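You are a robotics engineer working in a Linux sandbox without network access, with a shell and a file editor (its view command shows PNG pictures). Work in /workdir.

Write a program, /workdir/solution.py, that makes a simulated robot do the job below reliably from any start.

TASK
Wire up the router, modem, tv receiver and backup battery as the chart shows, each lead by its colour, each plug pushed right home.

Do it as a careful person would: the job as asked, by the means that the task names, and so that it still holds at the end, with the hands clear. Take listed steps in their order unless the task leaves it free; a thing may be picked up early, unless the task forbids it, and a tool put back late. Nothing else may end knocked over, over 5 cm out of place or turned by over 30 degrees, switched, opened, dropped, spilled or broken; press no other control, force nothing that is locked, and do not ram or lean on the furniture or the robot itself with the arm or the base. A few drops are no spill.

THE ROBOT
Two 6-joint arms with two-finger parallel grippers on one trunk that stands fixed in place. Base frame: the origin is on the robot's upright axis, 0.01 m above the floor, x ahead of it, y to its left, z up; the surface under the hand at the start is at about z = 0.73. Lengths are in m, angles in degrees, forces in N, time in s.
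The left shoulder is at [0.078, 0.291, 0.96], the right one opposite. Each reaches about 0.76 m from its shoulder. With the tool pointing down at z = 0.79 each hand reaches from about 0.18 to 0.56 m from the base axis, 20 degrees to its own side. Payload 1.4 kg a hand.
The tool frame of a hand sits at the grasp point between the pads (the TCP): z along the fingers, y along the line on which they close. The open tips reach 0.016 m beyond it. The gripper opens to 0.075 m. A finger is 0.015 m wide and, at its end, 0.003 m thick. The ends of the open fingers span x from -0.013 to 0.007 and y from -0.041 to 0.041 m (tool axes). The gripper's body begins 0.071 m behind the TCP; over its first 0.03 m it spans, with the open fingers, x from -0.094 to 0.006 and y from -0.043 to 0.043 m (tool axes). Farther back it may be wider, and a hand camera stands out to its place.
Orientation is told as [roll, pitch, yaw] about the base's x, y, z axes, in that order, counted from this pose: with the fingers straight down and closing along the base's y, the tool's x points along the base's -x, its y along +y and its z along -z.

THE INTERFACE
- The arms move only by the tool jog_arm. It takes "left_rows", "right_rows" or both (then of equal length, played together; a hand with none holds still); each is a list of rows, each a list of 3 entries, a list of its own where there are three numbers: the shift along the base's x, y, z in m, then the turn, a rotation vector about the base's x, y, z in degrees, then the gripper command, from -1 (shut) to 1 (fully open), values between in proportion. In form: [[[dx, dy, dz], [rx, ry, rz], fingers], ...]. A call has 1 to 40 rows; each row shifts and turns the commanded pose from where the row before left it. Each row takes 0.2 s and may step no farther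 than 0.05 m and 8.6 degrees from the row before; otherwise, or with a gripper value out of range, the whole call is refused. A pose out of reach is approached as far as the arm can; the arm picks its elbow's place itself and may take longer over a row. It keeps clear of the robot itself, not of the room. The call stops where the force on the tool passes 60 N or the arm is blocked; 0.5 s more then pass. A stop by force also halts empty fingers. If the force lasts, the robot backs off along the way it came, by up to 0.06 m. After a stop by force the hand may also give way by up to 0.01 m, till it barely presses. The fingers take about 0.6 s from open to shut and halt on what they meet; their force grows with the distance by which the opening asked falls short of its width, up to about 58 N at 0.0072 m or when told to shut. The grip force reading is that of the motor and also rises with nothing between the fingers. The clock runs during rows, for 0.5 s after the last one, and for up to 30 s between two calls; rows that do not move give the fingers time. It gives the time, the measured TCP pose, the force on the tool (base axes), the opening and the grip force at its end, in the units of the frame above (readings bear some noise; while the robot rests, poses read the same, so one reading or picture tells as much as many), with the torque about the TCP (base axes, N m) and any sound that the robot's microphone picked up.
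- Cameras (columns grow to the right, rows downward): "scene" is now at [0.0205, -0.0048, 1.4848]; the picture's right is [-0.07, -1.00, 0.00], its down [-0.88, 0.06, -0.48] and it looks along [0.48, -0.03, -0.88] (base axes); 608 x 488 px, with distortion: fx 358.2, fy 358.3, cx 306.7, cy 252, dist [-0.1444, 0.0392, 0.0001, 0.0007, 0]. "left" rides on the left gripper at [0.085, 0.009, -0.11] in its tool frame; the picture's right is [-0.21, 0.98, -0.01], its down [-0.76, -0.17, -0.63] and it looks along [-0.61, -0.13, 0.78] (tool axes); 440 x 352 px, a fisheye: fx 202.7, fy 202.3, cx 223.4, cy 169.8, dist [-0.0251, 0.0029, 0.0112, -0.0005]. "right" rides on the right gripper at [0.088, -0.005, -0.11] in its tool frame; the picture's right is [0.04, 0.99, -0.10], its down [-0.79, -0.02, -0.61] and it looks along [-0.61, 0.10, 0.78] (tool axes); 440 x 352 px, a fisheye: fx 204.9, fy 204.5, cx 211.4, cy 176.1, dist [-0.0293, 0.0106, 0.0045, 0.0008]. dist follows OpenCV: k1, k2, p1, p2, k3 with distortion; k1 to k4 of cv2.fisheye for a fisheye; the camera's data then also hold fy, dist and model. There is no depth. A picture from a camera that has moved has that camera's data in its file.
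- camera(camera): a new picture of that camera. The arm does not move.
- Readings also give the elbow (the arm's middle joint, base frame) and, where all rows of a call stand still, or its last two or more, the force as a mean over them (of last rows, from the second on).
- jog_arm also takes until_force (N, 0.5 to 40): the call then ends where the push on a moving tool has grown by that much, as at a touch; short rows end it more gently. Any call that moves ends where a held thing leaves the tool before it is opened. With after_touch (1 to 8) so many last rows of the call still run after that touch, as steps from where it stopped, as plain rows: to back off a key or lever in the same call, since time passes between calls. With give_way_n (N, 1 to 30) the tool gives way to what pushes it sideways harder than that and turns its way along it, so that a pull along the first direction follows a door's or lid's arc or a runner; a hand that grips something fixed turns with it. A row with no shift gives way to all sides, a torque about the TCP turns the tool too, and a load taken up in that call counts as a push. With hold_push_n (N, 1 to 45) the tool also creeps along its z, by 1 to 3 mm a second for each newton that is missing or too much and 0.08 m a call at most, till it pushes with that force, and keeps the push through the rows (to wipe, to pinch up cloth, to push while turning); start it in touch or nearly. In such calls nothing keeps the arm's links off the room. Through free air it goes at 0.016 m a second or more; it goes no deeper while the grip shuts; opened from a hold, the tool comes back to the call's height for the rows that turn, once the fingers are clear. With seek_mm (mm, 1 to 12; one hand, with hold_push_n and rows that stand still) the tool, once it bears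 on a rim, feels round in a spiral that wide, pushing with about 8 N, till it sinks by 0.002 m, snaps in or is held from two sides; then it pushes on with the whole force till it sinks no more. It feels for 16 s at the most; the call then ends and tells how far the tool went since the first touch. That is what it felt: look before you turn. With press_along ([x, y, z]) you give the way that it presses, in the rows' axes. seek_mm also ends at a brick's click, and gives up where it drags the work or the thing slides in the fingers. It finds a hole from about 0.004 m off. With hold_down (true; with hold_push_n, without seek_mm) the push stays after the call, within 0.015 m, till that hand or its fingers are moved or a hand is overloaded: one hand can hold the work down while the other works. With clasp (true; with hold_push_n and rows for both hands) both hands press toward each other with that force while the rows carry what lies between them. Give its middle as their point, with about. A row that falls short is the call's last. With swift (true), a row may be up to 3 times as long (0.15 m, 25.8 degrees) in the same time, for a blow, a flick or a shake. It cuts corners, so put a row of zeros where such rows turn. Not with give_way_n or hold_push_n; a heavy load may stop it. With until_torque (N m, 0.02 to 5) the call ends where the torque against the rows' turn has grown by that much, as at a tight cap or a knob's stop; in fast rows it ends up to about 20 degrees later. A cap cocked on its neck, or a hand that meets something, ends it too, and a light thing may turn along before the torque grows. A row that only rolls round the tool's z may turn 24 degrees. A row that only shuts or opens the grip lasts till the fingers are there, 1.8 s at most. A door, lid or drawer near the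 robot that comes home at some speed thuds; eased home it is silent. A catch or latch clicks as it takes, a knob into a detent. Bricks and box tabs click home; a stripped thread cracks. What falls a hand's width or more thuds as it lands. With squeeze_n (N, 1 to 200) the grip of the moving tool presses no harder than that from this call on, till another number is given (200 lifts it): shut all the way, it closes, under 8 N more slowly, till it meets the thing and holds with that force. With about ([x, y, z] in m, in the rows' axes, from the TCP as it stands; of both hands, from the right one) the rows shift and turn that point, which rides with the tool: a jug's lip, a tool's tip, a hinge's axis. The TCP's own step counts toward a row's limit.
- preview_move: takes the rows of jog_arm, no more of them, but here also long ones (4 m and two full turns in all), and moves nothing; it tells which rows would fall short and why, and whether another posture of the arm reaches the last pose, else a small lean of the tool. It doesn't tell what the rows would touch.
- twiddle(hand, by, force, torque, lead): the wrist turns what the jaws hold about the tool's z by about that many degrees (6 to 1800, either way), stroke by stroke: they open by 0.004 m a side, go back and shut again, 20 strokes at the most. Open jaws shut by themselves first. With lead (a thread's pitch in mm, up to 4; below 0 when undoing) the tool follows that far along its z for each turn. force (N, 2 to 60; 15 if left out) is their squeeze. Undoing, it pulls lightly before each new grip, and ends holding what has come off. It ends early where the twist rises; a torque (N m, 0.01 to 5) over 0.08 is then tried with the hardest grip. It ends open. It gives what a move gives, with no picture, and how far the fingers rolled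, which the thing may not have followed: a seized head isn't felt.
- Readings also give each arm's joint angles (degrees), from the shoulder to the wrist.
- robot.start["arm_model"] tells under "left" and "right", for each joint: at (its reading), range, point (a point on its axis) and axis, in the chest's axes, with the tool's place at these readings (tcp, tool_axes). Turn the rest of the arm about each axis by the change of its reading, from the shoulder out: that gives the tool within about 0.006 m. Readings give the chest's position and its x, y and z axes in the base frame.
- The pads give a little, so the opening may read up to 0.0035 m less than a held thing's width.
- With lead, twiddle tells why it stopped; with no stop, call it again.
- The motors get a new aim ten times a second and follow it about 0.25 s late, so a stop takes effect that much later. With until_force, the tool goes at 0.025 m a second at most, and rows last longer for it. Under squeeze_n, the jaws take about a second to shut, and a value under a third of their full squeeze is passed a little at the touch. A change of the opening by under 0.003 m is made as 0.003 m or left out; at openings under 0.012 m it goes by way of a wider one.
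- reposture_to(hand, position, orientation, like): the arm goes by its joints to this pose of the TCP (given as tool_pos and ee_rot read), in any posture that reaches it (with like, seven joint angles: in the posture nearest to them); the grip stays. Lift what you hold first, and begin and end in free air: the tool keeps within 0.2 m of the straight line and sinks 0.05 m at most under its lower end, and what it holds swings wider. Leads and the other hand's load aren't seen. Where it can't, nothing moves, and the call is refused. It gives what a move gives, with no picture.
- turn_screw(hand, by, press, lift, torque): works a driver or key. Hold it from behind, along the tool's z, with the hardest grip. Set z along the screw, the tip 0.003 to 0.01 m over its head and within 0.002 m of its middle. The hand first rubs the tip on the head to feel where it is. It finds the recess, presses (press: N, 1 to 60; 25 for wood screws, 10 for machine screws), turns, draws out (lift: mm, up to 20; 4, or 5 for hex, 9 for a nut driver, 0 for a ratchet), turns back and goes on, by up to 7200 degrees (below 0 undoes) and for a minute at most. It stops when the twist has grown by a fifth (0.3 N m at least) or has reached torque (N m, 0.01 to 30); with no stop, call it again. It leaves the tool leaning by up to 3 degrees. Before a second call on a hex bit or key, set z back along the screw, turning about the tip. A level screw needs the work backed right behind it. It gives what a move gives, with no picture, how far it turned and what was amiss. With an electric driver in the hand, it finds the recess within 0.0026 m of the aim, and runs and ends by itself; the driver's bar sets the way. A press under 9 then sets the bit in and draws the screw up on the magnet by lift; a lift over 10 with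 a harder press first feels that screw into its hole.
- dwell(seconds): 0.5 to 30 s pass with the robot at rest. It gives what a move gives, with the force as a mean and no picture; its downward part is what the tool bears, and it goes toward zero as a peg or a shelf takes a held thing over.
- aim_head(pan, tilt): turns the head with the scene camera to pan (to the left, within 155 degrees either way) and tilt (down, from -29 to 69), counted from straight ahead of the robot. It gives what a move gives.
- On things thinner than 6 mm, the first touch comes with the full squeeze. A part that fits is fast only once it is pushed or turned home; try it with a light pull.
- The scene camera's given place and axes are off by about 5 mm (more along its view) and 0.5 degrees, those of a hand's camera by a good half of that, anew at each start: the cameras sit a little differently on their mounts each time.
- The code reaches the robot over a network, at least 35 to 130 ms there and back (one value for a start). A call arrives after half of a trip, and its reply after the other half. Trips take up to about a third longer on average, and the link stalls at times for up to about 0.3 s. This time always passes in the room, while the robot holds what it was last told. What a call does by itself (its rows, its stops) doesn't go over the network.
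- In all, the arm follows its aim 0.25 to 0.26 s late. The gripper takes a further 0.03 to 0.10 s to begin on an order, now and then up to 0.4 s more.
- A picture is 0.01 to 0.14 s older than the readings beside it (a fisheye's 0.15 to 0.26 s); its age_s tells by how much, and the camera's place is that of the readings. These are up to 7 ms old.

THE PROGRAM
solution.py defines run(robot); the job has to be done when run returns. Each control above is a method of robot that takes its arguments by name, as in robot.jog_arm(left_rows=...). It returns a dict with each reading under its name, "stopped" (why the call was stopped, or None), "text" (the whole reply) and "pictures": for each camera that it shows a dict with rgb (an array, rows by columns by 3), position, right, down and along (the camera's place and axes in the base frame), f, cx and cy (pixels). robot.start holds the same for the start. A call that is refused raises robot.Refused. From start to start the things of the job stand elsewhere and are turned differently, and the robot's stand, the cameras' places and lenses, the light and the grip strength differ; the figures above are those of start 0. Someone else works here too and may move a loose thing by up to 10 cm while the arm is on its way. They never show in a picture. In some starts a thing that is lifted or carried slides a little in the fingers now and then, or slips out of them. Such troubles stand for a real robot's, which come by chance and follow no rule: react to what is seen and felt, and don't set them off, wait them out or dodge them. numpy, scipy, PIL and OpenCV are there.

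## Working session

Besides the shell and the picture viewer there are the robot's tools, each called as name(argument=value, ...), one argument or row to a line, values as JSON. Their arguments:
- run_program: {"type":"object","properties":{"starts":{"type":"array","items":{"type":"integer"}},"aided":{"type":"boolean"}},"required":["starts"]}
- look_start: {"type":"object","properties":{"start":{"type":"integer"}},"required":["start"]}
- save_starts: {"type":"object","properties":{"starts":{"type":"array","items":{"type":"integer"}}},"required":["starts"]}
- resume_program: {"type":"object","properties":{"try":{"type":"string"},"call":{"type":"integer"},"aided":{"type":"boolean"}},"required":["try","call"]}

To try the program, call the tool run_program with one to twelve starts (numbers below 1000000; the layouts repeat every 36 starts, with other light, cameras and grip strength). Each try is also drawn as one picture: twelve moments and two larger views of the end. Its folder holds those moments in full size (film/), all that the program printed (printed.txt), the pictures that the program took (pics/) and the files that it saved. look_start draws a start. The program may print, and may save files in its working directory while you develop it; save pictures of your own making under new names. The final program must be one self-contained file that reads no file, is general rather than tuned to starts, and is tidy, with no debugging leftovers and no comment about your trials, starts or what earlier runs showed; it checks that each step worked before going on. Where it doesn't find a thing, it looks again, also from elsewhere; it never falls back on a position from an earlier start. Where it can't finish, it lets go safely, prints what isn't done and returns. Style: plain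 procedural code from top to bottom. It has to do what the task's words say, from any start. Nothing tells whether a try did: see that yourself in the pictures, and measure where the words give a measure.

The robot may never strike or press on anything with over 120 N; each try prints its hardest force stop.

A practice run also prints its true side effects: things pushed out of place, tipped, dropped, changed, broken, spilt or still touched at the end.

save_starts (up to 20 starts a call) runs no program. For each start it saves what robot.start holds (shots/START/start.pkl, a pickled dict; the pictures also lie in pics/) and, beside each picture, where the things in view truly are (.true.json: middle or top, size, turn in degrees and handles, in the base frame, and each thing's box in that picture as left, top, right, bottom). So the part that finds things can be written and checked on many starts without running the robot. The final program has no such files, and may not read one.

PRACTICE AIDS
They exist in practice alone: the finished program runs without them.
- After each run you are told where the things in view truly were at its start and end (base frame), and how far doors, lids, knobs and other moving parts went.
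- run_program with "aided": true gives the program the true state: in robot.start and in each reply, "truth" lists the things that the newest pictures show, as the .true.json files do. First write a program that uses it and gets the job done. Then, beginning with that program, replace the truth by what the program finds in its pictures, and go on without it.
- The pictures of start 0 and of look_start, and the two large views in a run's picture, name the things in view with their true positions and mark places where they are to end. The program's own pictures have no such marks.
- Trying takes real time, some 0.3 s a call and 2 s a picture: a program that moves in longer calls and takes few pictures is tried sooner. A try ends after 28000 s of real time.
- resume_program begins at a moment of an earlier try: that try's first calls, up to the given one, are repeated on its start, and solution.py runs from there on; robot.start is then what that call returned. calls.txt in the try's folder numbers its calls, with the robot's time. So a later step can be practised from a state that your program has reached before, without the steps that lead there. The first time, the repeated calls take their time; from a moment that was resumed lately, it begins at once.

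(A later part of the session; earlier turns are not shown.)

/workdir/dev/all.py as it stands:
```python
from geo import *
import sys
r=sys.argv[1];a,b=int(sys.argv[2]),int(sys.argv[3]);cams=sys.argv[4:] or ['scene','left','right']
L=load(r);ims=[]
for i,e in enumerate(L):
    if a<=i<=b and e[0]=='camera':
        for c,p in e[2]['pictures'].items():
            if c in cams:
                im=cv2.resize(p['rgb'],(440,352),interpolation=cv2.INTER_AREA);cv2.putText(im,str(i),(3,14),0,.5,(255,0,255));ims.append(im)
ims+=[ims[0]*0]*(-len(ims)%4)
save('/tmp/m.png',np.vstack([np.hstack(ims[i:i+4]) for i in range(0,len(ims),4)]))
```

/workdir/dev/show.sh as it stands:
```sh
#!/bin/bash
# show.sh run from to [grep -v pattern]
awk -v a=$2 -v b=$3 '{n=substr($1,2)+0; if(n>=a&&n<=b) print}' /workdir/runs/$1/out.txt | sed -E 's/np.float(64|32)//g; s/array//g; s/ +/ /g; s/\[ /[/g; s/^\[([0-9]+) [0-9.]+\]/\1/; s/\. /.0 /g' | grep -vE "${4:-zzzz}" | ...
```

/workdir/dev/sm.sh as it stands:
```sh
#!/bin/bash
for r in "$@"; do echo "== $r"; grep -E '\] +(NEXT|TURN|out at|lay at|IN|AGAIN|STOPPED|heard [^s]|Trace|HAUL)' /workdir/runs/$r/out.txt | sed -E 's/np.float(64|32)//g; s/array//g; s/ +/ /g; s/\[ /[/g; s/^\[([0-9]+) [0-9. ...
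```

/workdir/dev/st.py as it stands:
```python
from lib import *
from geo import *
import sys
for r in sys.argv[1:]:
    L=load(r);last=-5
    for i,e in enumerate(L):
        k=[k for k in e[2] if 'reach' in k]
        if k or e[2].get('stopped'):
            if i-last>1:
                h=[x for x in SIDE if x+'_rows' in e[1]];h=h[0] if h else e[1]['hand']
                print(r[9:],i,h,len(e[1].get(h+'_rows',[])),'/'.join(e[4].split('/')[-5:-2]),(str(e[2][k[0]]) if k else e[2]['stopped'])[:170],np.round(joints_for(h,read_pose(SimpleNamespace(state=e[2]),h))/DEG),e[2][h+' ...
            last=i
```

run_program(
  starts=[45,46,47,48,49],
  aided=true,
)

```text
start 45: the program ran to its end; ended at 905 s after 480 calls; force stops 1, the hardest at 67 N; side effects: net green lead a on the floor; picture: runs/037_start45/film.png
truly, at the start (base frame, m): blue lead middle [0.393, 0.407, 0.745]; blue network plug middle [0.287, 0.46, 0.748], turned 43.0 degrees; blue network plug middle [0.376, 0.522, 0.748], turned 27.0 degrees; red lead middle [0.391, 0.368, 0.747]; red round plug middle [0.302, 0.241, 0.748], turned 89.0 degrees; red flat plug middle [0.373, 0.324, 0.747], turned 90.0 degrees; green lead middle [0.386, 0.105, 0.745]; green round plug middle [0.388, 0.217, 0.748], turned -12.0 degrees; green round plug middle [0.453, 0.198, 0.748], turned -29.0 degrees; black lead middle [0.54, -0.45, 0.745]; black round plug middle [0.419, -0.467, 0.748], turned 85.0 degrees; black round plug middle [0.476, -0.356, 0.748], turned 67.0 degrees; yellow lead middle [0.459, -0.269, 0.745]; yellow network plug middle [0.297, -0.27, 0.748], turned 109.0 degrees; yellow network plug middle [0.31, -0.211, 0.748], turned 81.0 degrees
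truly, at the end (base frame, m): blue lead middle [0.381, 0.236, 0.756]; blue network plug middle [0.485, 0.28, 0.769], turned -90.0 degrees; blue network plug middle [0.485, 0.203, 0.769], turned -90.0 degrees; red lead middle [0.374, 0.172, 0.753]; red round plug middle [0.483, 0.329, 0.769], turned 92.0 degrees; red flat plug middle [0.483, 0.033, 0.769], turned 90.0 degrees; black lead middle [0.382, -0.093, 0.756]; black round plug middle [0.483, -0.064, 0.768], turned -89.0 degrees; black round plug middle [0.483, -0.14, 0.769], turned -90.0 degrees; yellow lead middle [0.358, -0.019, 0.752]; yellow network plug middle [0.485, 0.155, 0.769], turned -89.0 degrees; yellow network plug middle [0.485, -0.19, 0.769], turned -90.0 degrees
Not done: the green lead is not plugged into ROUTER POWER.
Not done: the green lead is not plugged into BACKUP BATTERY 9 V.

start 46: the program ran to its end; ended at 746 s after 406 calls; force stops 0; side effects: none; picture: runs/037_start46/film.png
truly, at the start (base frame, m): blue lead middle [0.564, 0.615, 0.752]; blue network plug middle [0.46, 0.644, 0.756], turned 63.0 degrees; blue network plug middle [0.478, 0.68, 0.756], turned 63.0 degrees; red lead middle [0.426, 0.45, 0.752]; red round plug middle [0.319, 0.299, 0.756], turned 116.0 degrees; red flat plug middle [0.331, 0.388, 0.755], turned 143.0 degrees; green lead middle [0.474, 0.032, 0.752]; green round plug middle [0.422, 0.127, 0.756], turned 37.0 degrees; green round plug middle [0.459, 0.135, 0.756], turned 49.0 degrees; black lead middle [0.498, -0.19, 0.752]; black round plug middle [0.467, -0.298, 0.756], turned 152.0 degrees; black round plug middle [0.4, -0.242, 0.756], turned 127.0 degrees; yellow lead middle [0.607, -0.115, 0.752]; yellow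 network plug middle [0.45, -0.102, 0.756], turned 78.0 degrees; yellow network plug middle [0.46, -0.064, 0.756], turned 73.0 degrees
truly, at the end (base frame, m): blue lead middle [0.355, 0.319, 0.764]; blue network plug middle [0.452, 0.368, 0.777], turned -79.0 degrees; blue network plug middle [0.466, 0.294, 0.777], turned -79.0 degrees; red lead middle [0.345, 0.232, 0.76]; red round plug middle [0.44, 0.418, 0.777], turned -79.0 degrees; red flat plug middle [0.496, 0.127, 0.777], turned -79.0 degrees; green lead middle [0.392, 0.138, 0.761]; green round plug middle [0.482, 0.197, 0.777], turned -79.0 degrees; green round plug middle [0.505, 0.079, 0.777], turned -79.0 degrees; black lead middle [0.428, -0.027, 0.765]; black round plug middle [0.529, -0.044, 0.777], turned -79.0 degrees; black round plug middle [0.515, 0.03, 0.777], turned -79.0 degrees; yellow lead middle [0.436, 0.07, 0.764]; yellow network plug middle [0.475, 0.246, 0.777], turned -79.0 degrees; yellow network plug middle [0.54, -0.093, 0.777], turned -80.0 degrees

start 47: the program ran to its end; ended at 1150 s after 605 calls; force stops 0; side effects: none; picture: runs/037_start47/film.png
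truly, at the start (base frame, m): blue lead middle [0.54, 0.496, 0.741]; blue network plug middle [0.458, 0.427, 0.744], turned 119.0 degrees; blue network plug middle [0.438, 0.462, 0.744], turned 119.0 degrees; red lead middle [0.591, 0.342, 0.741]; red round plug middle [0.472, 0.218, 0.744], turned 140.0 degrees; red flat plug middle [0.438, 0.37, 0.743], turned 76.0 degrees; green lead middle [0.49, 0.041, 0.741]; green round plug middle [0.44, 0.135, 0.744], turned 8.0 degrees; green round plug middle [0.515, 0.16, 0.744], turned -5.0 degrees; black lead middle [0.47, -0.415, 0.741]; black round plug middle [0.39, -0.497, 0.744], turned 109.0 degrees; black round plug middle [0.355, -0.374, 0.744], turned 80.0 degrees; yellow lead middle [0.483, -0.285, 0.741]; yellow network plug middle [0.346, -0.263, 0.744], turned 44.0 degrees; yellow network plug middle [0.327, -0.214, 0.744], turned 103.0 degrees
truly, at the end (base frame, m): blue lead middle [0.446, 0.194, 0.753]; blue network plug middle [0.553, 0.234, 0.765], turned -94.0 degrees; blue network plug middle [0.547, 0.158, 0.765], turned -95.0 degrees; red lead middle [0.409, 0.139, 0.749]; red round plug middle [0.555, 0.284, 0.765], turned -93.0 degrees; red flat plug middle [0.533, -0.011, 0.765], turned -95.0 degrees; green lead middle [0.429, 0.004, 0.757]; green round plug middle [0.538, 0.061, 0.765], turned -93.0 degrees; green round plug middle [0.529, -0.059, 0.765], turned -96.0 degrees; black lead middle [0.453, -0.149, 0.773]; black round plug middle [0.52, -0.184, 0.764], turned 88.0 degrees; black round plug middle [0.525, -0.109, 0.765], turned -91.0 degrees; yellow lead middle [0.402, -0.047, 0.75]; yellow network plug middle [0.544, 0.109, 0.765], turned -94.0 degrees; yellow network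 plug middle [0.518, -0.234, 0.765], turned -97.0 degrees

start 48: the program ran to its end; ended at 780 s after 429 calls; force stops 0; side effects: none; picture: runs/037_start48/film.png
truly, at the start (base frame, m): blue lead middle [0.559, 0.51, 0.734]; blue network plug middle [0.456, 0.473, 0.737], turned 98.0 degrees; blue network plug middle [0.453, 0.507, 0.737], turned 106.0 degrees; red lead middle [0.522, 0.376, 0.733]; red round plug middle [0.41, 0.243, 0.737], turned 134.0 degrees; red flat plug middle [0.406, 0.317, 0.736], turned 129.0 degrees; green lead middle [0.309, -0.06, 0.734]; green round plug middle [0.308, 0.045, 0.737], turned -22.0 degrees; green round plug middle [0.375, 0.043, 0.737], turned -29.0 degrees; black lead middle [0.463, -0.409, 0.735]; black round plug middle [0.357, -0.398, 0.737], turned 71.0 degrees; black round plug middle [0.371, -0.36, 0.737], turned 71.0 degrees; yellow lead middle [0.622, -0.347, 0.733]; yellow network plug middle [0.476, -0.409, 0.737], turned 101.0 degrees; yellow network plug middle [0.451, -0.334, 0.737], turned 89.0 degrees
truly, at the end (base frame, m): blue lead middle [0.368, 0.222, 0.75]; blue network plug middle [0.466, 0.241, 0.759], turned 89.0 degrees; blue network plug middle [0.464, 0.167, 0.759], turned 88.0 degrees; red lead middle [0.349, 0.157, 0.743]; red round plug middle [0.465, 0.293, 0.758], turned 89.0 degrees; red flat plug middle [0.457, -0.002, 0.759], turned 88.0 degrees; green lead middle [0.352, 0.011, 0.742]; green round plug middle [0.459, 0.067, 0.758], turned -91.0 degrees; green round plug middle [0.456, -0.053, 0.759], turned -92.0 degrees; black lead middle [0.353, -0.137, 0.757]; black round plug middle [0.453, -0.177, 0.759], turned 129.0 degrees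; black round plug middle [0.455, -0.104, 0.76], turned 85.0 degrees; yellow lead middle [0.378, -0.046, 0.746]; yellow network plug middle [0.462, 0.117, 0.759], turned -91.0 degrees; yellow network plug middle [0.454, -0.228, 0.759], turned -92.0 degrees

start 49: the program ran to its end; ended at 883 s after 483 calls; force stops 1, the hardest at 60 N; side effects: none; picture: runs/037_start49/film.png
truly, at the start (base frame, m): blue lead middle [0.673, 0.484, 0.736]; blue network plug middle [0.581, 0.412, 0.74], turned 106.0 degrees; blue network plug middle [0.561, 0.508, 0.74], turned 114.0 degrees; red lead middle [0.512, 0.313, 0.736]; red round plug middle [0.374, 0.227, 0.74], turned 82.0 degrees; red flat plug middle [0.372, 0.284, 0.739], turned 120.0 degrees; green lead middle [0.471, 0.048, 0.736]; green round plug middle [0.411, 0.157, 0.74], turned 17.0 degrees; green round plug middle [0.484, 0.152, 0.74], turned 22.0 degrees; black lead middle [0.5, -0.355, 0.737]; black round plug middle [0.405, -0.401, 0.74], turned 107.0 degrees; black round plug middle [0.396, -0.373, 0.74], turned 110.0 degrees; yellow lead middle [0.541, -0.306, 0.736]; yellow network plug middle [0.379, -0.325, 0.74], turned 120.0 degrees; yellow network plug middle [0.395, -0.298, 0.74], turned 113.0 degrees
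truly, at the end (base frame, m): blue lead middle [0.426, 0.207, 0.748]; blue network plug middle [0.53, 0.227, 0.762], turned -92.0 degrees; blue network plug middle [0.527, 0.155, 0.762], turned -92.0 degrees; red lead middle [0.393, 0.124, 0.744]; red round plug middle [0.53, 0.28, 0.762], turned -92.0 degrees; red flat plug middle [0.519, -0.015, 0.762], turned -92.0 degrees; green lead middle [0.414, -0.002, 0.745]; green round plug middle [0.522, 0.052, 0.762], turned -92.0 degrees; green round plug middle [0.518, -0.066, 0.762], turned -92.0 degrees; black lead middle [0.419, -0.14, 0.748]; black round plug middle [0.513, -0.189, 0.763], turned -92.0 degrees; black round plug middle [0.516, -0.118, 0.762], turned -92.0 degrees; yellow lead middle [0.408, -0.065, 0.746]; yellow network plug middle [0.513, -0.243, 0.762], turned -93.0 degrees; yellow network plug middle [0.525, 0.104, 0.762], turned -92.0 degrees
```

```bash
cd /workdir/dev; export OMP_NUM_THREADS=1; ./sm.sh 037_start4{5,6,7,8,9} | grep -v ' [01]; IN$' | cut -c1-130; python3 st.py 037_start4{5,6,7,8,9} | sed 's/; the commanded pose is now the measured one//' | cut -c1-200; python3 tn.py 037_start4{5,6,7,8,9}
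```

```text
== 037_start45

34 green round [-38 132] 59 0.77 L 85 >BATT.9 V 0; IN False BATTERY 9 V green round left off [7.7 -0.1 -8.7]; STOPPED right stoppe
104 TURN green [-208 90] 60 None
105 TURN green [-208 90] 60 None
106 TURN green [-208 90] 60 None
107 TURN green [-208 90] 60 None
108 TURN green [-208 90] 60 None
109 TURN green [-208 90] 60 None
110 TURN green [-208 90] 60 None
111 TURN green [-208 90] 60 None
112 TURN red [-157 212] -101 ('left', -3, 15, 30); out [-71 -41] -69 h 359 c 1.9
153 red flat [-162 160] -30 0.8 L 77 >BATT.5 V 0; lay [-101 100] from -32 to -50 c 1.1
193 TURN yellow [-189 -311] 167 ('right', -3, 15, 40); out [-60 -246] -68 h 367 c 2.7; heard thud, thud, thud, thud
207 yellow net [-98 -186] -69 0.69 L 94 >MODE.LAN 1; lay [-147 -200] from -69 to -50 c 1.1
220 yellow net [-112 -256] -54 0.71 L 63 >MODE.LAN 2; lay [-124 -250] from -56 to -70 c 0.9
235 yellow net [-106 -306] -70 0.71 L 127 >MODE.LAN 3; lay [-147 -275] from -70 to -80 c 0.9
248 TURN yellow [-133 -328] -77 ('left', -6, 15, 30); out [-60 -251] -74 h 359 c 2.9
262 yellow net [-34 -172] -47 0.8 L 127 >ROUT.WAN 5; IN
287 yellow net [-134 -184] -83 0.77 L 119 >MODE.LAN 0; lay [-101 -175] from -85 to -50 c 0.7
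324 TURN blue [-162 424] 126 ('left', 0, 15, 40); out [-60 191] 42 h 267 c 2.1
338 blue net [-58 162] 36 0.72 L 84 >RECE.LAN 1; lay [-124 250] from 36 to 70 c 0.9
350 blue net [-22 158] 2 0.8 L 63 >ROUT.LAN 2; lay [-78 175] from -5 to 50 c 1.5
362 blue net [-76 174] 34 0.82 L 82 >ROUT.LAN 3; IN
411 TURN black [-49 -480] 155 ('right', -3, 33, 50); out [-60 -189] -40 h 275 c 1.7
479 TURN green [-245 -600] 0 None
== 037_start46

32 TURN green [-67 -18] 94 ('right', 0, 15, 30); out [-60 31] 33 h 259 c 1.7
101 TURN yellow [-91 -234] 165 ('right', -3, 15, 270); out [-60 -446] -66 h 400 c 3.8
115 TURN yellow [-113 -200] 171 ('right', -3, 42, 60); out [-60 -402] -64 h 383 c 3.2
130 yellow net [-114 -256] -9 0.78 L 124 >MODE.LAN 2; IN
152 yellow net [-30 -316] -59 0.79 L 116 >ROUT.WAN 0; lay [-124 100] from -59 to 40 c 1.8
188 TURN red [-140 208] -148 ('left', -6, 15, 0); out [-60 131] -69 h 335 c 1.8
256 TURN black [-149 -415] -142 ('right', -3, 15, 50); out [-60 -381] -54 h 275 c 2.4
319 TURN blue [60 498] 142 ('left', -3, 33, 40); out [-60 206] 32 h 267 c 2.5
333 blue net [-88 198] 47 0.75 L 83 >ROUT.LAN 1; lay [-147 100] from 47 to 30 c 0.7
346 blue net [-64 148] 29 0.77 L 37 >ROUT.LAN 2; IN
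369 blue net [-116 216] 56 0.81 L 76 >RECE.LAN 0; lay [-124 250] from 56 to 60 c 0.9
== 037_start47

34 green round [-40 138] 84 0.69 L 84 >BATT.9 V 0; lay [-78 275] from 89 to 50 c 2.6
99 TURN yellow [-187 -278] 171 ('right', -3, 15, 40); out [-60 -238] -64 h 367 c 3.1
114 yellow net [-82 -202] -43 0.76 L 126 >MODE.LAN 1; lay [-124 -200] from -41 to -60 c 0.8
129 yellow net [-106 -220] -48 0.77 L 127 >MODE.LAN 2; IN
156 yellow net [-24 -192] -37 0.73 L 47 >ROUT.WAN 0; lay [-78 -25] from -39 to 0 c 1.4
194 TURN red [-112 264] -162 ('left', -3, 42, 60); out [-60 63] -68 h 383 c 2.4
210 red round [-106 140] -74 0.72 L 124 >RECE.POWER 1; BLK; BLK; IN
267 TURN black [-141 -470] -159 ('right', -3, 15, 50); out [-60 -222] -35 h 275 c 2.7
282 TURN black [-97 -196] -59 ('left', -6, 15, 40); out [-60 -179] -39 h 267 c 1.9
295 black round [-84 -164] 99 0.59 L 81 >MODE.POWER 2; IN False MODEM POWER black round right off [-0 -9.1 0.3]; AGAIN MODEM POWER
332 TURN black [-60 -234] -67 ('right', -3, 15, 60); out [-60 -233] -44 h 283 c 2.4
345 black round [-118 -146] -23 0.59 L 63 >MODE.POWER 1; lay [-124 -250] from -23 to -70 c 1.3
357 black round [-106 -310] -88 0.73 L 68 >BATT.12 V 2; IN
384 black round [-130 -210] -45 0.61 L 69 >MODE.POWER 0; lay [-101 -300] from -38 to -70 c 1.3
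396 black round [-110 -260] -207 0.56 L 67 >MODE.POWER 1; lay [-101 -300] from -207 to -70 c 1.2
408 black round [-114 -192] -54 0.44 L 50 >MODE.POWER 2; lay [-147 -250] from -59 to -30 c 2.0
420 black round [-168 -160] -217 0.42 L 30 >MODE.POWER 3; lay [-101 -250] from -217 to -50 c 2.6
432 black None [-144 -323] -85 0 L 53 >MODE.POWER 4
432 HAUL False ('right', 0.1, ((0.77166325061801), ([-0.19, -0.12, 0 ]), (2.61799387799149
446 black round [-104 -172] -74 0.73 L 61 >MODE.POWER 5; lay [-101 -300] from -74 to -60 c 1.1
458 black round [-166 -192] -102 0.38 L 35 >MODE.POWER 6; lay [-124 -350] from -104 to -70 c 4.4
471 black None [-106 -234] 30 0 L 60 >MODE.POWER 7; lay [-78 -300] from 30 to -70 c 1.0
483 TURN blue [-131 411] -147 ('left', -3, 33, 50); out [-60 218] 59 h 275 c 1.8
496 blue net [-88 158] 63 0.73 L 84 >RECE.LAN 1; lay [-78 325] from 57 to 70 c 1.7
508 blue net [-50 152] -11 0.75 L 83 >ROUT.LAN 2; IN
576 black round [-46 -304] 20 0.65 L 43 >MODE.POWER 8; IN
== 037_start48

89 TURN red [-69 246] -146 ('left', -3, 15, 60); out [-60 59] -70 h 383 c 1.6
103 red flat [-108 150] -70 0.75 L 124 >BATT.5 V 1; lay [-147 200] from -70 to -90 c 1.3
118 red round [-96 164] -75 0.8 L 121 >RECE.POWER 2; IN
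173 TURN yellow [4 -403] -174 ('right', -3, 42, 40); out [-60 -635] -75 h 367 c 3.9
214 yellow net [-132 -420] 115 0.55 L 36 >ROUT.WAN 0; lay [-101 -150] from 113 to 100 c 3.1
249 TURN black [-105 -424] 155 ('right', -3, 15, 50); out [-60 -383] -55 h 275 c 2.4
262 black round [-86 -306] -49 0.61 L 81 >BATT.12 V 1; lay [-170 -150] from -49 to 50 c 1.7
275 black round [-114 -320] -47 0.85 L 55 >MODE.POWER 2; IN
330 TURN blue [-28 457] -169 ('left', -3, 33, 60)
341 TURN blue [-28 458] -171 ('left', -3, 33, 50); out [-60 236] 47 h 275 c 1.9
355 blue net [-90 188] 43 0.8 L 87 >ROUT.LAN 2; lay [-78 125] from 43 to 20 c 0.6
368 blue net [-70 128] 11 0.8 L 38 >ROUT.LAN 3; IN
391 blue net [-110 218] 65 0.77 L 75 >RECE.LAN 0; lay [-124 150] from 65 to 50 c 0.7
== 037_start49

34 TURN green [-93 135] 101 ('right', 0, 15, 30); out [-60 83] 50 h 259 c 1.4
48 green round [-106 32] -81 0.64 L 82 >BATT.9 V 1; lay [-78 -125] from -106 to -50 c 0.9
61 green round [-120 -28] 81 0.79 L 84 >ROUT.POWER 2; IN
105 TURN red [-171 230] -155 ('left', -3, 15, 60); out [-60 208] 67 h 383 c 2.3
165 TURN yellow [-134 -333] 175 ('right', -3, 33, 50); out [-60 -256] -60 h 375 c 2.8
179 yellow net [-66 -206] -63 0.78 L 133 >ROUT.WAN 1; lay [-78 -125] from -61 to -30 c 1.9
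194 yellow net [-124 -144] -47 0.81 L 57 >MODE.LAN 2; IN
215 yellow net [-36 -130] 54 0.74 L 88 >ROUT.WAN 0; lay [-124 75] from 54 to 50 c 1.7
255 TURN black [-122 -414] -162 ('right', -3, 15, 50); out [-60 -235] 57 h 275 c 2.4
269 black round [-106 -306] 63 0.61 L 80 >BATT.12 V 1; lay [-170 -325] from 63 to 70 c 1.1
281 black round [-152 -268] 70 0.77 L 84 >BATT.12 V 2; IN False BATTERY 12 V black round right off [17 -2.4 1.1]; BLK; BLK; BLK; S
352 black round [-124 -232] -102 0.81 L 73 >MODE.POWER 0; lay [-101 -300] from -106 to -70 c 1.1
389 TURN blue [21 443] -165 ('left', -3, 42, 80)
401 TURN blue [21 455] -180 ('left', -3, 42, 70); out [-60 281] 50 h 291 c 2.7
416 blue net [-122 214] 81 0.74 L 88 >ROUT.LAN 2; lay [-101 125] from 90 to 30 c 0.7
428 blue net [-92 132] 36 0.83 L 34 >ROUT.LAN 3; IN
449 blue net [-130 212] 41 0.82 L 75 >RECE.LAN 0; lay [-124 250] from 41 to 70 c 0.9
45 78 right 2 push_home/push/ease stopped in row 2 (right hand): the force on the tool passed its limit at 67 N (the readings are from after the stop) [ 37.  46.   2. -77. -19. -36.] [0.4813, -0.018, 
45 95 right 2 push_home/push/ease stopped in row 2 (right hand): the arm was blocked (hand on something outside) [ 38.  48.  -3. -71. -22. -35.] [0.4812, -0.0175, 0.7788]
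45 101 right 6 push_again/leave_socket/move row 2 (row 2: the arm can't take that pose from this posture; short by 0.015 m and 3.0 degrees) [ 57.  83. -72. -13.   3. -24.] [0.3102, 0.1318, 0.7605]
47 229 left 4 start_plug/push/ease stopped in row 4 (left hand): the arm was blocked [ -1.  43.   8. -80.  -3.  -4.] [0.5398, 0.2856, 0.7724]
47 233 left 4 push_home/push/ease stopped in row 4 (left hand): the arm was blocked [ -2.  42.  12. -87.  -1.  -1.] [0.5436, 0.2837, 0.7696]
49 327 right 2 push_home/push/ease stopped in row 2 (right hand): the arm was blocked [ 24.  41.   9. -78. -10. -24.] [0.4996, -0.117, 0.7769]
45:112 red l -3, 15, 30 hd -69 top(-87,-50,375) hang (67,-17,54)(37,3,126) end(-209,283) plugs (-112,39)(-116,83)
45:193 yel r, -3, 15, 40 hd -68 top(-72,-243,379) hang (61,-26,117)(18,-7,42) end(-184,82) plugs (-80,-173)(-97,-186)
45:248 yel l -6, 15, 30 hd -74 top(-113,-185,232) hang (-6,20,11)(167,-81,1) end(-156,87) plugs (-35,-172)(-132,-209)
45:324 blu l 0, 15, 40 hd 42 top(-69,193,277) hang (20,11,57)(31,-48,118) end(-178,21) plugs (-59,160)(-51,144)
45:411 bla r, -3, 33, 50 hd -40 top(-76,-181,287) hang (79,-49,155)(48,-45,66) end(-205,-25) plugs (-69,-108)(-89,-152)
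46:32 gre r, 0, 15, 30 hd 33 top(-167,-47,154) hang (110,7,11)(115,-24,18) end(-198,-102) plugs (-76,22)(-48,-4)
46:101 yel r, -3, 15, 270 hd -66 top(-44,-449,415) hang (-186,8,6)(33,-19,418) end(-113,-88) plugs (-124,-270)(-102,-140)
46:115 yel r, -3, 42, 60 hd -64 top(-44,-402,397) hang (-73,39,24)(8,-46,218) end(-213,-70) plugs (-28,-320)(-114,-260)
46:188 red l -6, 15, 0 hd -69 top(-77,127,339) hang (-4,22,44)(-32,6,68) end(-184,430) plugs (-54,146)(-103,194)
46:256 bla r, -3, 15, 50 hd -54 top(-19,-385,305) hang (73,7,165)(-13,-35,89) end(-181,-173) plugs (-81,-307)(-58,-293)
46:319 blu l -3, 33, 40 hd 32 top(-75,203,270) hang (47,42,126)(17,-6,46) end(-229,73) plugs (-128,201)(-93,192)
47:99 yel r, -3, 15, 40 hd -64 top(-73,-237,378) hang (51,-17,121)(2,-8,57) end(-205,79) plugs (-63,-164)(-78,-197)
47:194 red l -3, 42, 60 hd -68 top(-60,65,383) hang (-47,12,57)(-13,-41,167) end(-215,408) plugs (-105,148)(-140,173)
47:267 bla r, -3, 15, 50 hd -35 top(-66,-220,286) hang (25,-32,83)(57,-55,154) end(-198,-78) plugs (-84,-193)(-96,-203)
47:282 bla l -6, 15, 40 hd -39 top(-133,-91,135) hang (97,-28,18)(115,-59,12) end(-174,-38) plugs (-76,-171)(-86,-197)
47:332 bla r, -3, 15, 60 hd -44 top(-65,-238,296) hang (-18,14,117)(34,-17,168) end(-200,-47) plugs (-129,-134)(-110,-170)
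47:483 blu l -3, 33, 50 hd 59 top(-72,208,287) hang (50,28,67)(77,43,160) end(-159,-6) plugs (-88,162)(-84,142)
48:89 red l -3, 15, 60 hd -70 top(-76,58,393) hang (-11,-2,162)(-92,44,76) end(-187,404) plugs (-96,168)(-106,150)
48:173 yel r, -3, 42, 40 hd -75 top(-61,-635,369) hang (-68,25,50)(4,-33,121) end(-146,-286) plugs (-76,-623)(-108,-582)
48:249 bla r, -3, 15, 50 hd -55 top(-68,-380,283) hang (9,-2,70)(47,-40,152) end(-177,-173) plugs (-96,-316)(-85,-303)
48:341 blu l -3, 33, 50 hd 47 top(-76,230,278) hang (60,47,152)(48,25,61) end(-202,44) plugs (-120,183)(-90,187)
49:34 gre r, 0, 15, 30 hd 50 top(-129,20,174) hang (58,65,18)(85,24,10) end(-197,-106) plugs (-124,69)(-116,48)
49:105 red l -3, 15, 60 hd 67 top(-72,203,395) hang (4,11,61)(47,37,158) end(-186,-128) plugs (-93,139)(-71,95)
49:165 yel r, -3, 33, 50 hd -60 top(-74,-253,387) hang (47,-41,145)(18,-9,38) end(-178,61) plugs (-106,-183)(-77,-203)
49:255 bla r, -3, 15, 50 hd 57 top(-66,-237,285) hang (-37,-12,66)(8,27,132) end(-178,-452) plugs (-94,-304)(-114,-304)
49:401 blu l -3, 42, 70 hd 50 top(-60,280,291) hang (28,61,184)(-37,5,56) end(-207,71) plugs (-157,199)(-137,212)
```

```bash
cd /workdir/dev; export OMP_NUM_THREADS=1; W=150 ./show.sh 037_start45 34 104 'feel' | cut -c1-140; rm -f /tmp/m.png; python3 all.py 037_start45 34 104
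```

```text
34 NEXT green round [-38.0 132.] 59 0.77 L 85 to BACKUP BATTERY 9 V 0
34 grip ('left', 'FINAL')
36 see round [-39.5 127.5] 61 score 0.9 crowd 0.0
39 down: floor -0.1 miss [1.71 0.25 0.0 ] F[1.3 0.9 -3.8] w23.0 T[0.453, 0.198, 0.748] -29.0 90
40 shut: width 11.4 ahead 12.1 z -0.6 F[1.7 0.7 -4.3] w9.9 T[0.452, 0.199, 0.748] -29.0 90
43 sight [0.61 -0.08 1.31 -0.09 -0.3 0.3 ] nose [-11.88 -1.89 7.92] F[1.3 -0.4 -2.7] w9.9 T[0.462, -0.017, 0.777] -90.0 91
46 touch [1.2 0.9 -0.0 ]
47 light [1.6 1.5 -0.1]
48 push 6 0 0 [4.2 1.9 -0.6 0.2 0.0 -0.0 ] 7 F[6.2 -1.2 -0.8] w9.9 T[0.477, -0.015, 0.769] -90.0 91
49 push 10 1 0 [4.3 3.6 -1.6 0.8 0.6 0.0 ] 9 F[10.2 -0.3 -2.6] w9.9 T[0.478, -0.015, 0.769] -90.0 90
50 push 14 1 0 [5.5 4.5 -1.2 0.6 0.9 -0.0 ] 14 F[14.6 -0.6 -2.3] w9.9 T[0.478, -0.015, 0.769] -90.0 90
51 push 18 1 0 [6.1 5.6 -1.5 0.5 1.0 -0.0 ] 18 F[18.3 -0.5 -2.5] w9.9 T[0.479, -0.015, 0.769] -91.0 90
52 push 22 -2 0 [7.3 6.2 -3.1 0.2 -1.3 0.1] 21 F[20.8 0.1 0.1] w9.9 T[0.48, -0.015, 0.767] -91.0 97
53 push 26 1 3 [7.2 7.2 -5.0 0.3 1.1 2.3] 20 F[24.5 -0.4 -8.7] w9.9 T[0.48, -0.016, 0.767] -88.0 96
54 push 30 1 -3 [8.7 6.7 -6.4 -0.5 1.4 -1.8] 23 F[27.7 0.4 -10.2] w10.1 T[0.48, -0.015, 0.766] -92.0 100
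55 push 34 3 0 [9.2 7.6 -8.7 0.3 3.2 -1.0 ] 24 F[30.6 -0.6 -17.6] w9.9 T[0.48, -0.015, 0.766] -92.0 100
56 push 38 1 0 [17.1 7.5 -10.8 -0.8 0.6 -0.2] 23 F[32.4 0.1 -18.3] w10.4 T[0.48, -0.015, 0.766] -92.0 100
58 rest [16.7 -0.1 -8.7] F[0.5 -0.1 -0.8] w10.3 T[0.48, -0.015, 0.766] -92.0 99
58 IN False BACKUP BATTERY 9 V green round left off [7.7 -0.1 -8.7]
64 sight [0.62 1.04 1.2 0.06 -0.14 0.09] nose [5.0 0.22 28.84] F[1.4 0.4 -3.1] w27.9 T[0.48, -0.015, 0.768] -92.0 94
69 push 10 -2 0 [11.0 -2.1 2.1 -0.5 -1.1 -0.3] 12 F[10.9 0.2 -0.8] w9.9 T[0.48, -0.015, 0.768] -91.0 95
70 push 14 -2 0 [11.3 -2.3 1.9 -0.4 -1.4 -0.2] 16 F[14.6 0.4 -1.8] w9.9 T[0.48, -0.015, 0.768] -91.0 95
71 push 18 -2 0 [11.0 -3.0 1.2 -0.4 -1.3 -0.3] 20 F[18.7 0.4 -2.8] w9.9 T[0.48, -0.015, 0.768] -91.0 95
72 push 22 -5 0 [10.8 -3.3 1.9 -0.3 -3.8 -0.3] 23 F[21.9 0.1 -1.2] w9.9 T[0.48, -0.015, 0.767] -91.0 97
73 push 26 -2 3 [11.6 -3.3 -0.3 0.2 -2.1 2.2] 22 F[23.7 -0.6 -6.8] w9.9 T[0.48, -0.016, 0.767] -89.0 98
74 push 30 -2 -3 [12.4 -5.5 -1.8 0.0 -0.7 -2.4] 24 F[27.6 0.2 -12.0 ] w9.9 T[0.48, -0.015, 0.766] -90.0 100
75 push 34 0 0 [14.3 -4.6 -3.0 0.9 0.4 -0.0 ] 26 F[30.2 -0.4 -15.7] w10.1 T[0.48, -0.015, 0.766] -90.0 100
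76 push 38 -2 0 [24.1 -4.3 -5.4 1.3 -2.6 -0.2] 25 F[31.7 -0.7 -17.0 ] w10.3 T[0.48, -0.015, 0.766] -90.0 100
77 push 42 -4 2 [25.0 -4.4 -6.0 1.3 -2.9 0.3] 27 F[37.0 -0.5 -24.7] w10.3 T[0.48, -0.015, 0.766] -90.0 100
78 STOPPED right stopped in row 2 (right hand): the force on the tool passed its limit at 67 N (the readings are from after the stop); the c
78 push 46 -2 -2 [23.1 -2.8 -3.9 1.9 -1.6 -0.6] 0 F[0.0 0.0 0.] w10.3 T[0.479, -0.015, 0.767] -91.0 96
80 rest [22.9 -2.4 -4.1] F[0.2 0.2 -1.0 ] w10.3 T[0.479, -0.015, 0.767] -91.0 97
80 AGAIN BACKUP BATTERY 9 V True False
84 sight [1.64 -0.85 0.76 -0.03 -0.33 -0.12] nose [8.07 -6.71 20.97] F[-2.6 0.6 0.3] w27.2 T[0.479, -0.015, 0.767] -91.0 97
88 push 10 -2 0 [20.0 -1.4 0.3 -1.2 -1.8 -0.1] 10 F[9.5 0.6 -1.7] w10.1 T[0.479, -0.016, 0.767] -90.0 96
89 push 14 -2 0 [20.4 -1.4 0.1 -1.2 -1.7 0.2] 15 F[14.1 0.8 -2.2] w10.1 T[0.479, -0.016, 0.767] -89.0 96
90 push 18 -2 0 [20.5 -2.1 0.1 -1.3 -1.6 0.2] 19 F[17.9 1.0 -2.9] w10.1 T[0.479, -0.016, 0.767] -89.0 97
91 push 22 -5 0 [20.7 -2.1 -0.2 -1.7 -3.8 0.5] 24 F[21.9 0.9 -1.7] w10.1 T[0.48, -0.016, 0.766] -90.0 100
92 push 26 -2 3 [22.1 -1.8 -2.2 -0.9 -2.0 2.2] 23 F[23.4 -0.1 -5.7] w10.3 T[0.48, -0.016, 0.766] -89.0 101
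93 push 30 -2 -3 [22.9 -3.2 -2.5 -2.8 -1.7 -1.6] 25 F[28.5 1.4 -13.6] w10.1 T[0.48, -0.015, 0.766] -91.0 101
94 push 34 0 0 [23.7 -3.9 -2.8 -3.0 -1.5 -0.8] 26 F[30.8 0.4 -17.0 ] w10.1 T[0.48, -0.015, 0.766] -91.0 101
95 STOPPED right stopped in row 2 (right hand): the arm was blocked (hand on something outside); the commanded pose is now the measured one 
95 push 38 -2 0 [21.6 -0.9 -0.8 -1.8 -0.6 -0.2] 0 F[0.0 0.0 0.] w10.1 T[0.479, -0.015, 0.767] -91.0 98
96 push 42 -4 2 [25.0 -3.5 -5.5 -0.7 -3.6 0.5] 26 F[36.0 -0.5 -23.3] w10.3 T[0.48, -0.016, 0.762] -92.0 113
97 push 46 -2 -2 [14.5 0.6 -6.6 1.0 0.0 -0.1] 28 F[41.4 0.9 -34.5] w10.3 T[0.478, -0.015, 0.763] -93.0 107
99 rest [-140.4 144.8 -39.0 ] F[16.7 8.2 -1.9] w10.1 T[0.337, 0.108, 0.75] -60.0 80
99 AGAIN BACKUP BATTERY 9 V False False
101 STOPPED right None {'right hand out of reach, approached as far as the arm can': "row 2 (row 2: the arm can't take that pose from this p
104 TURN green [-208.0 90.] 60 None
```

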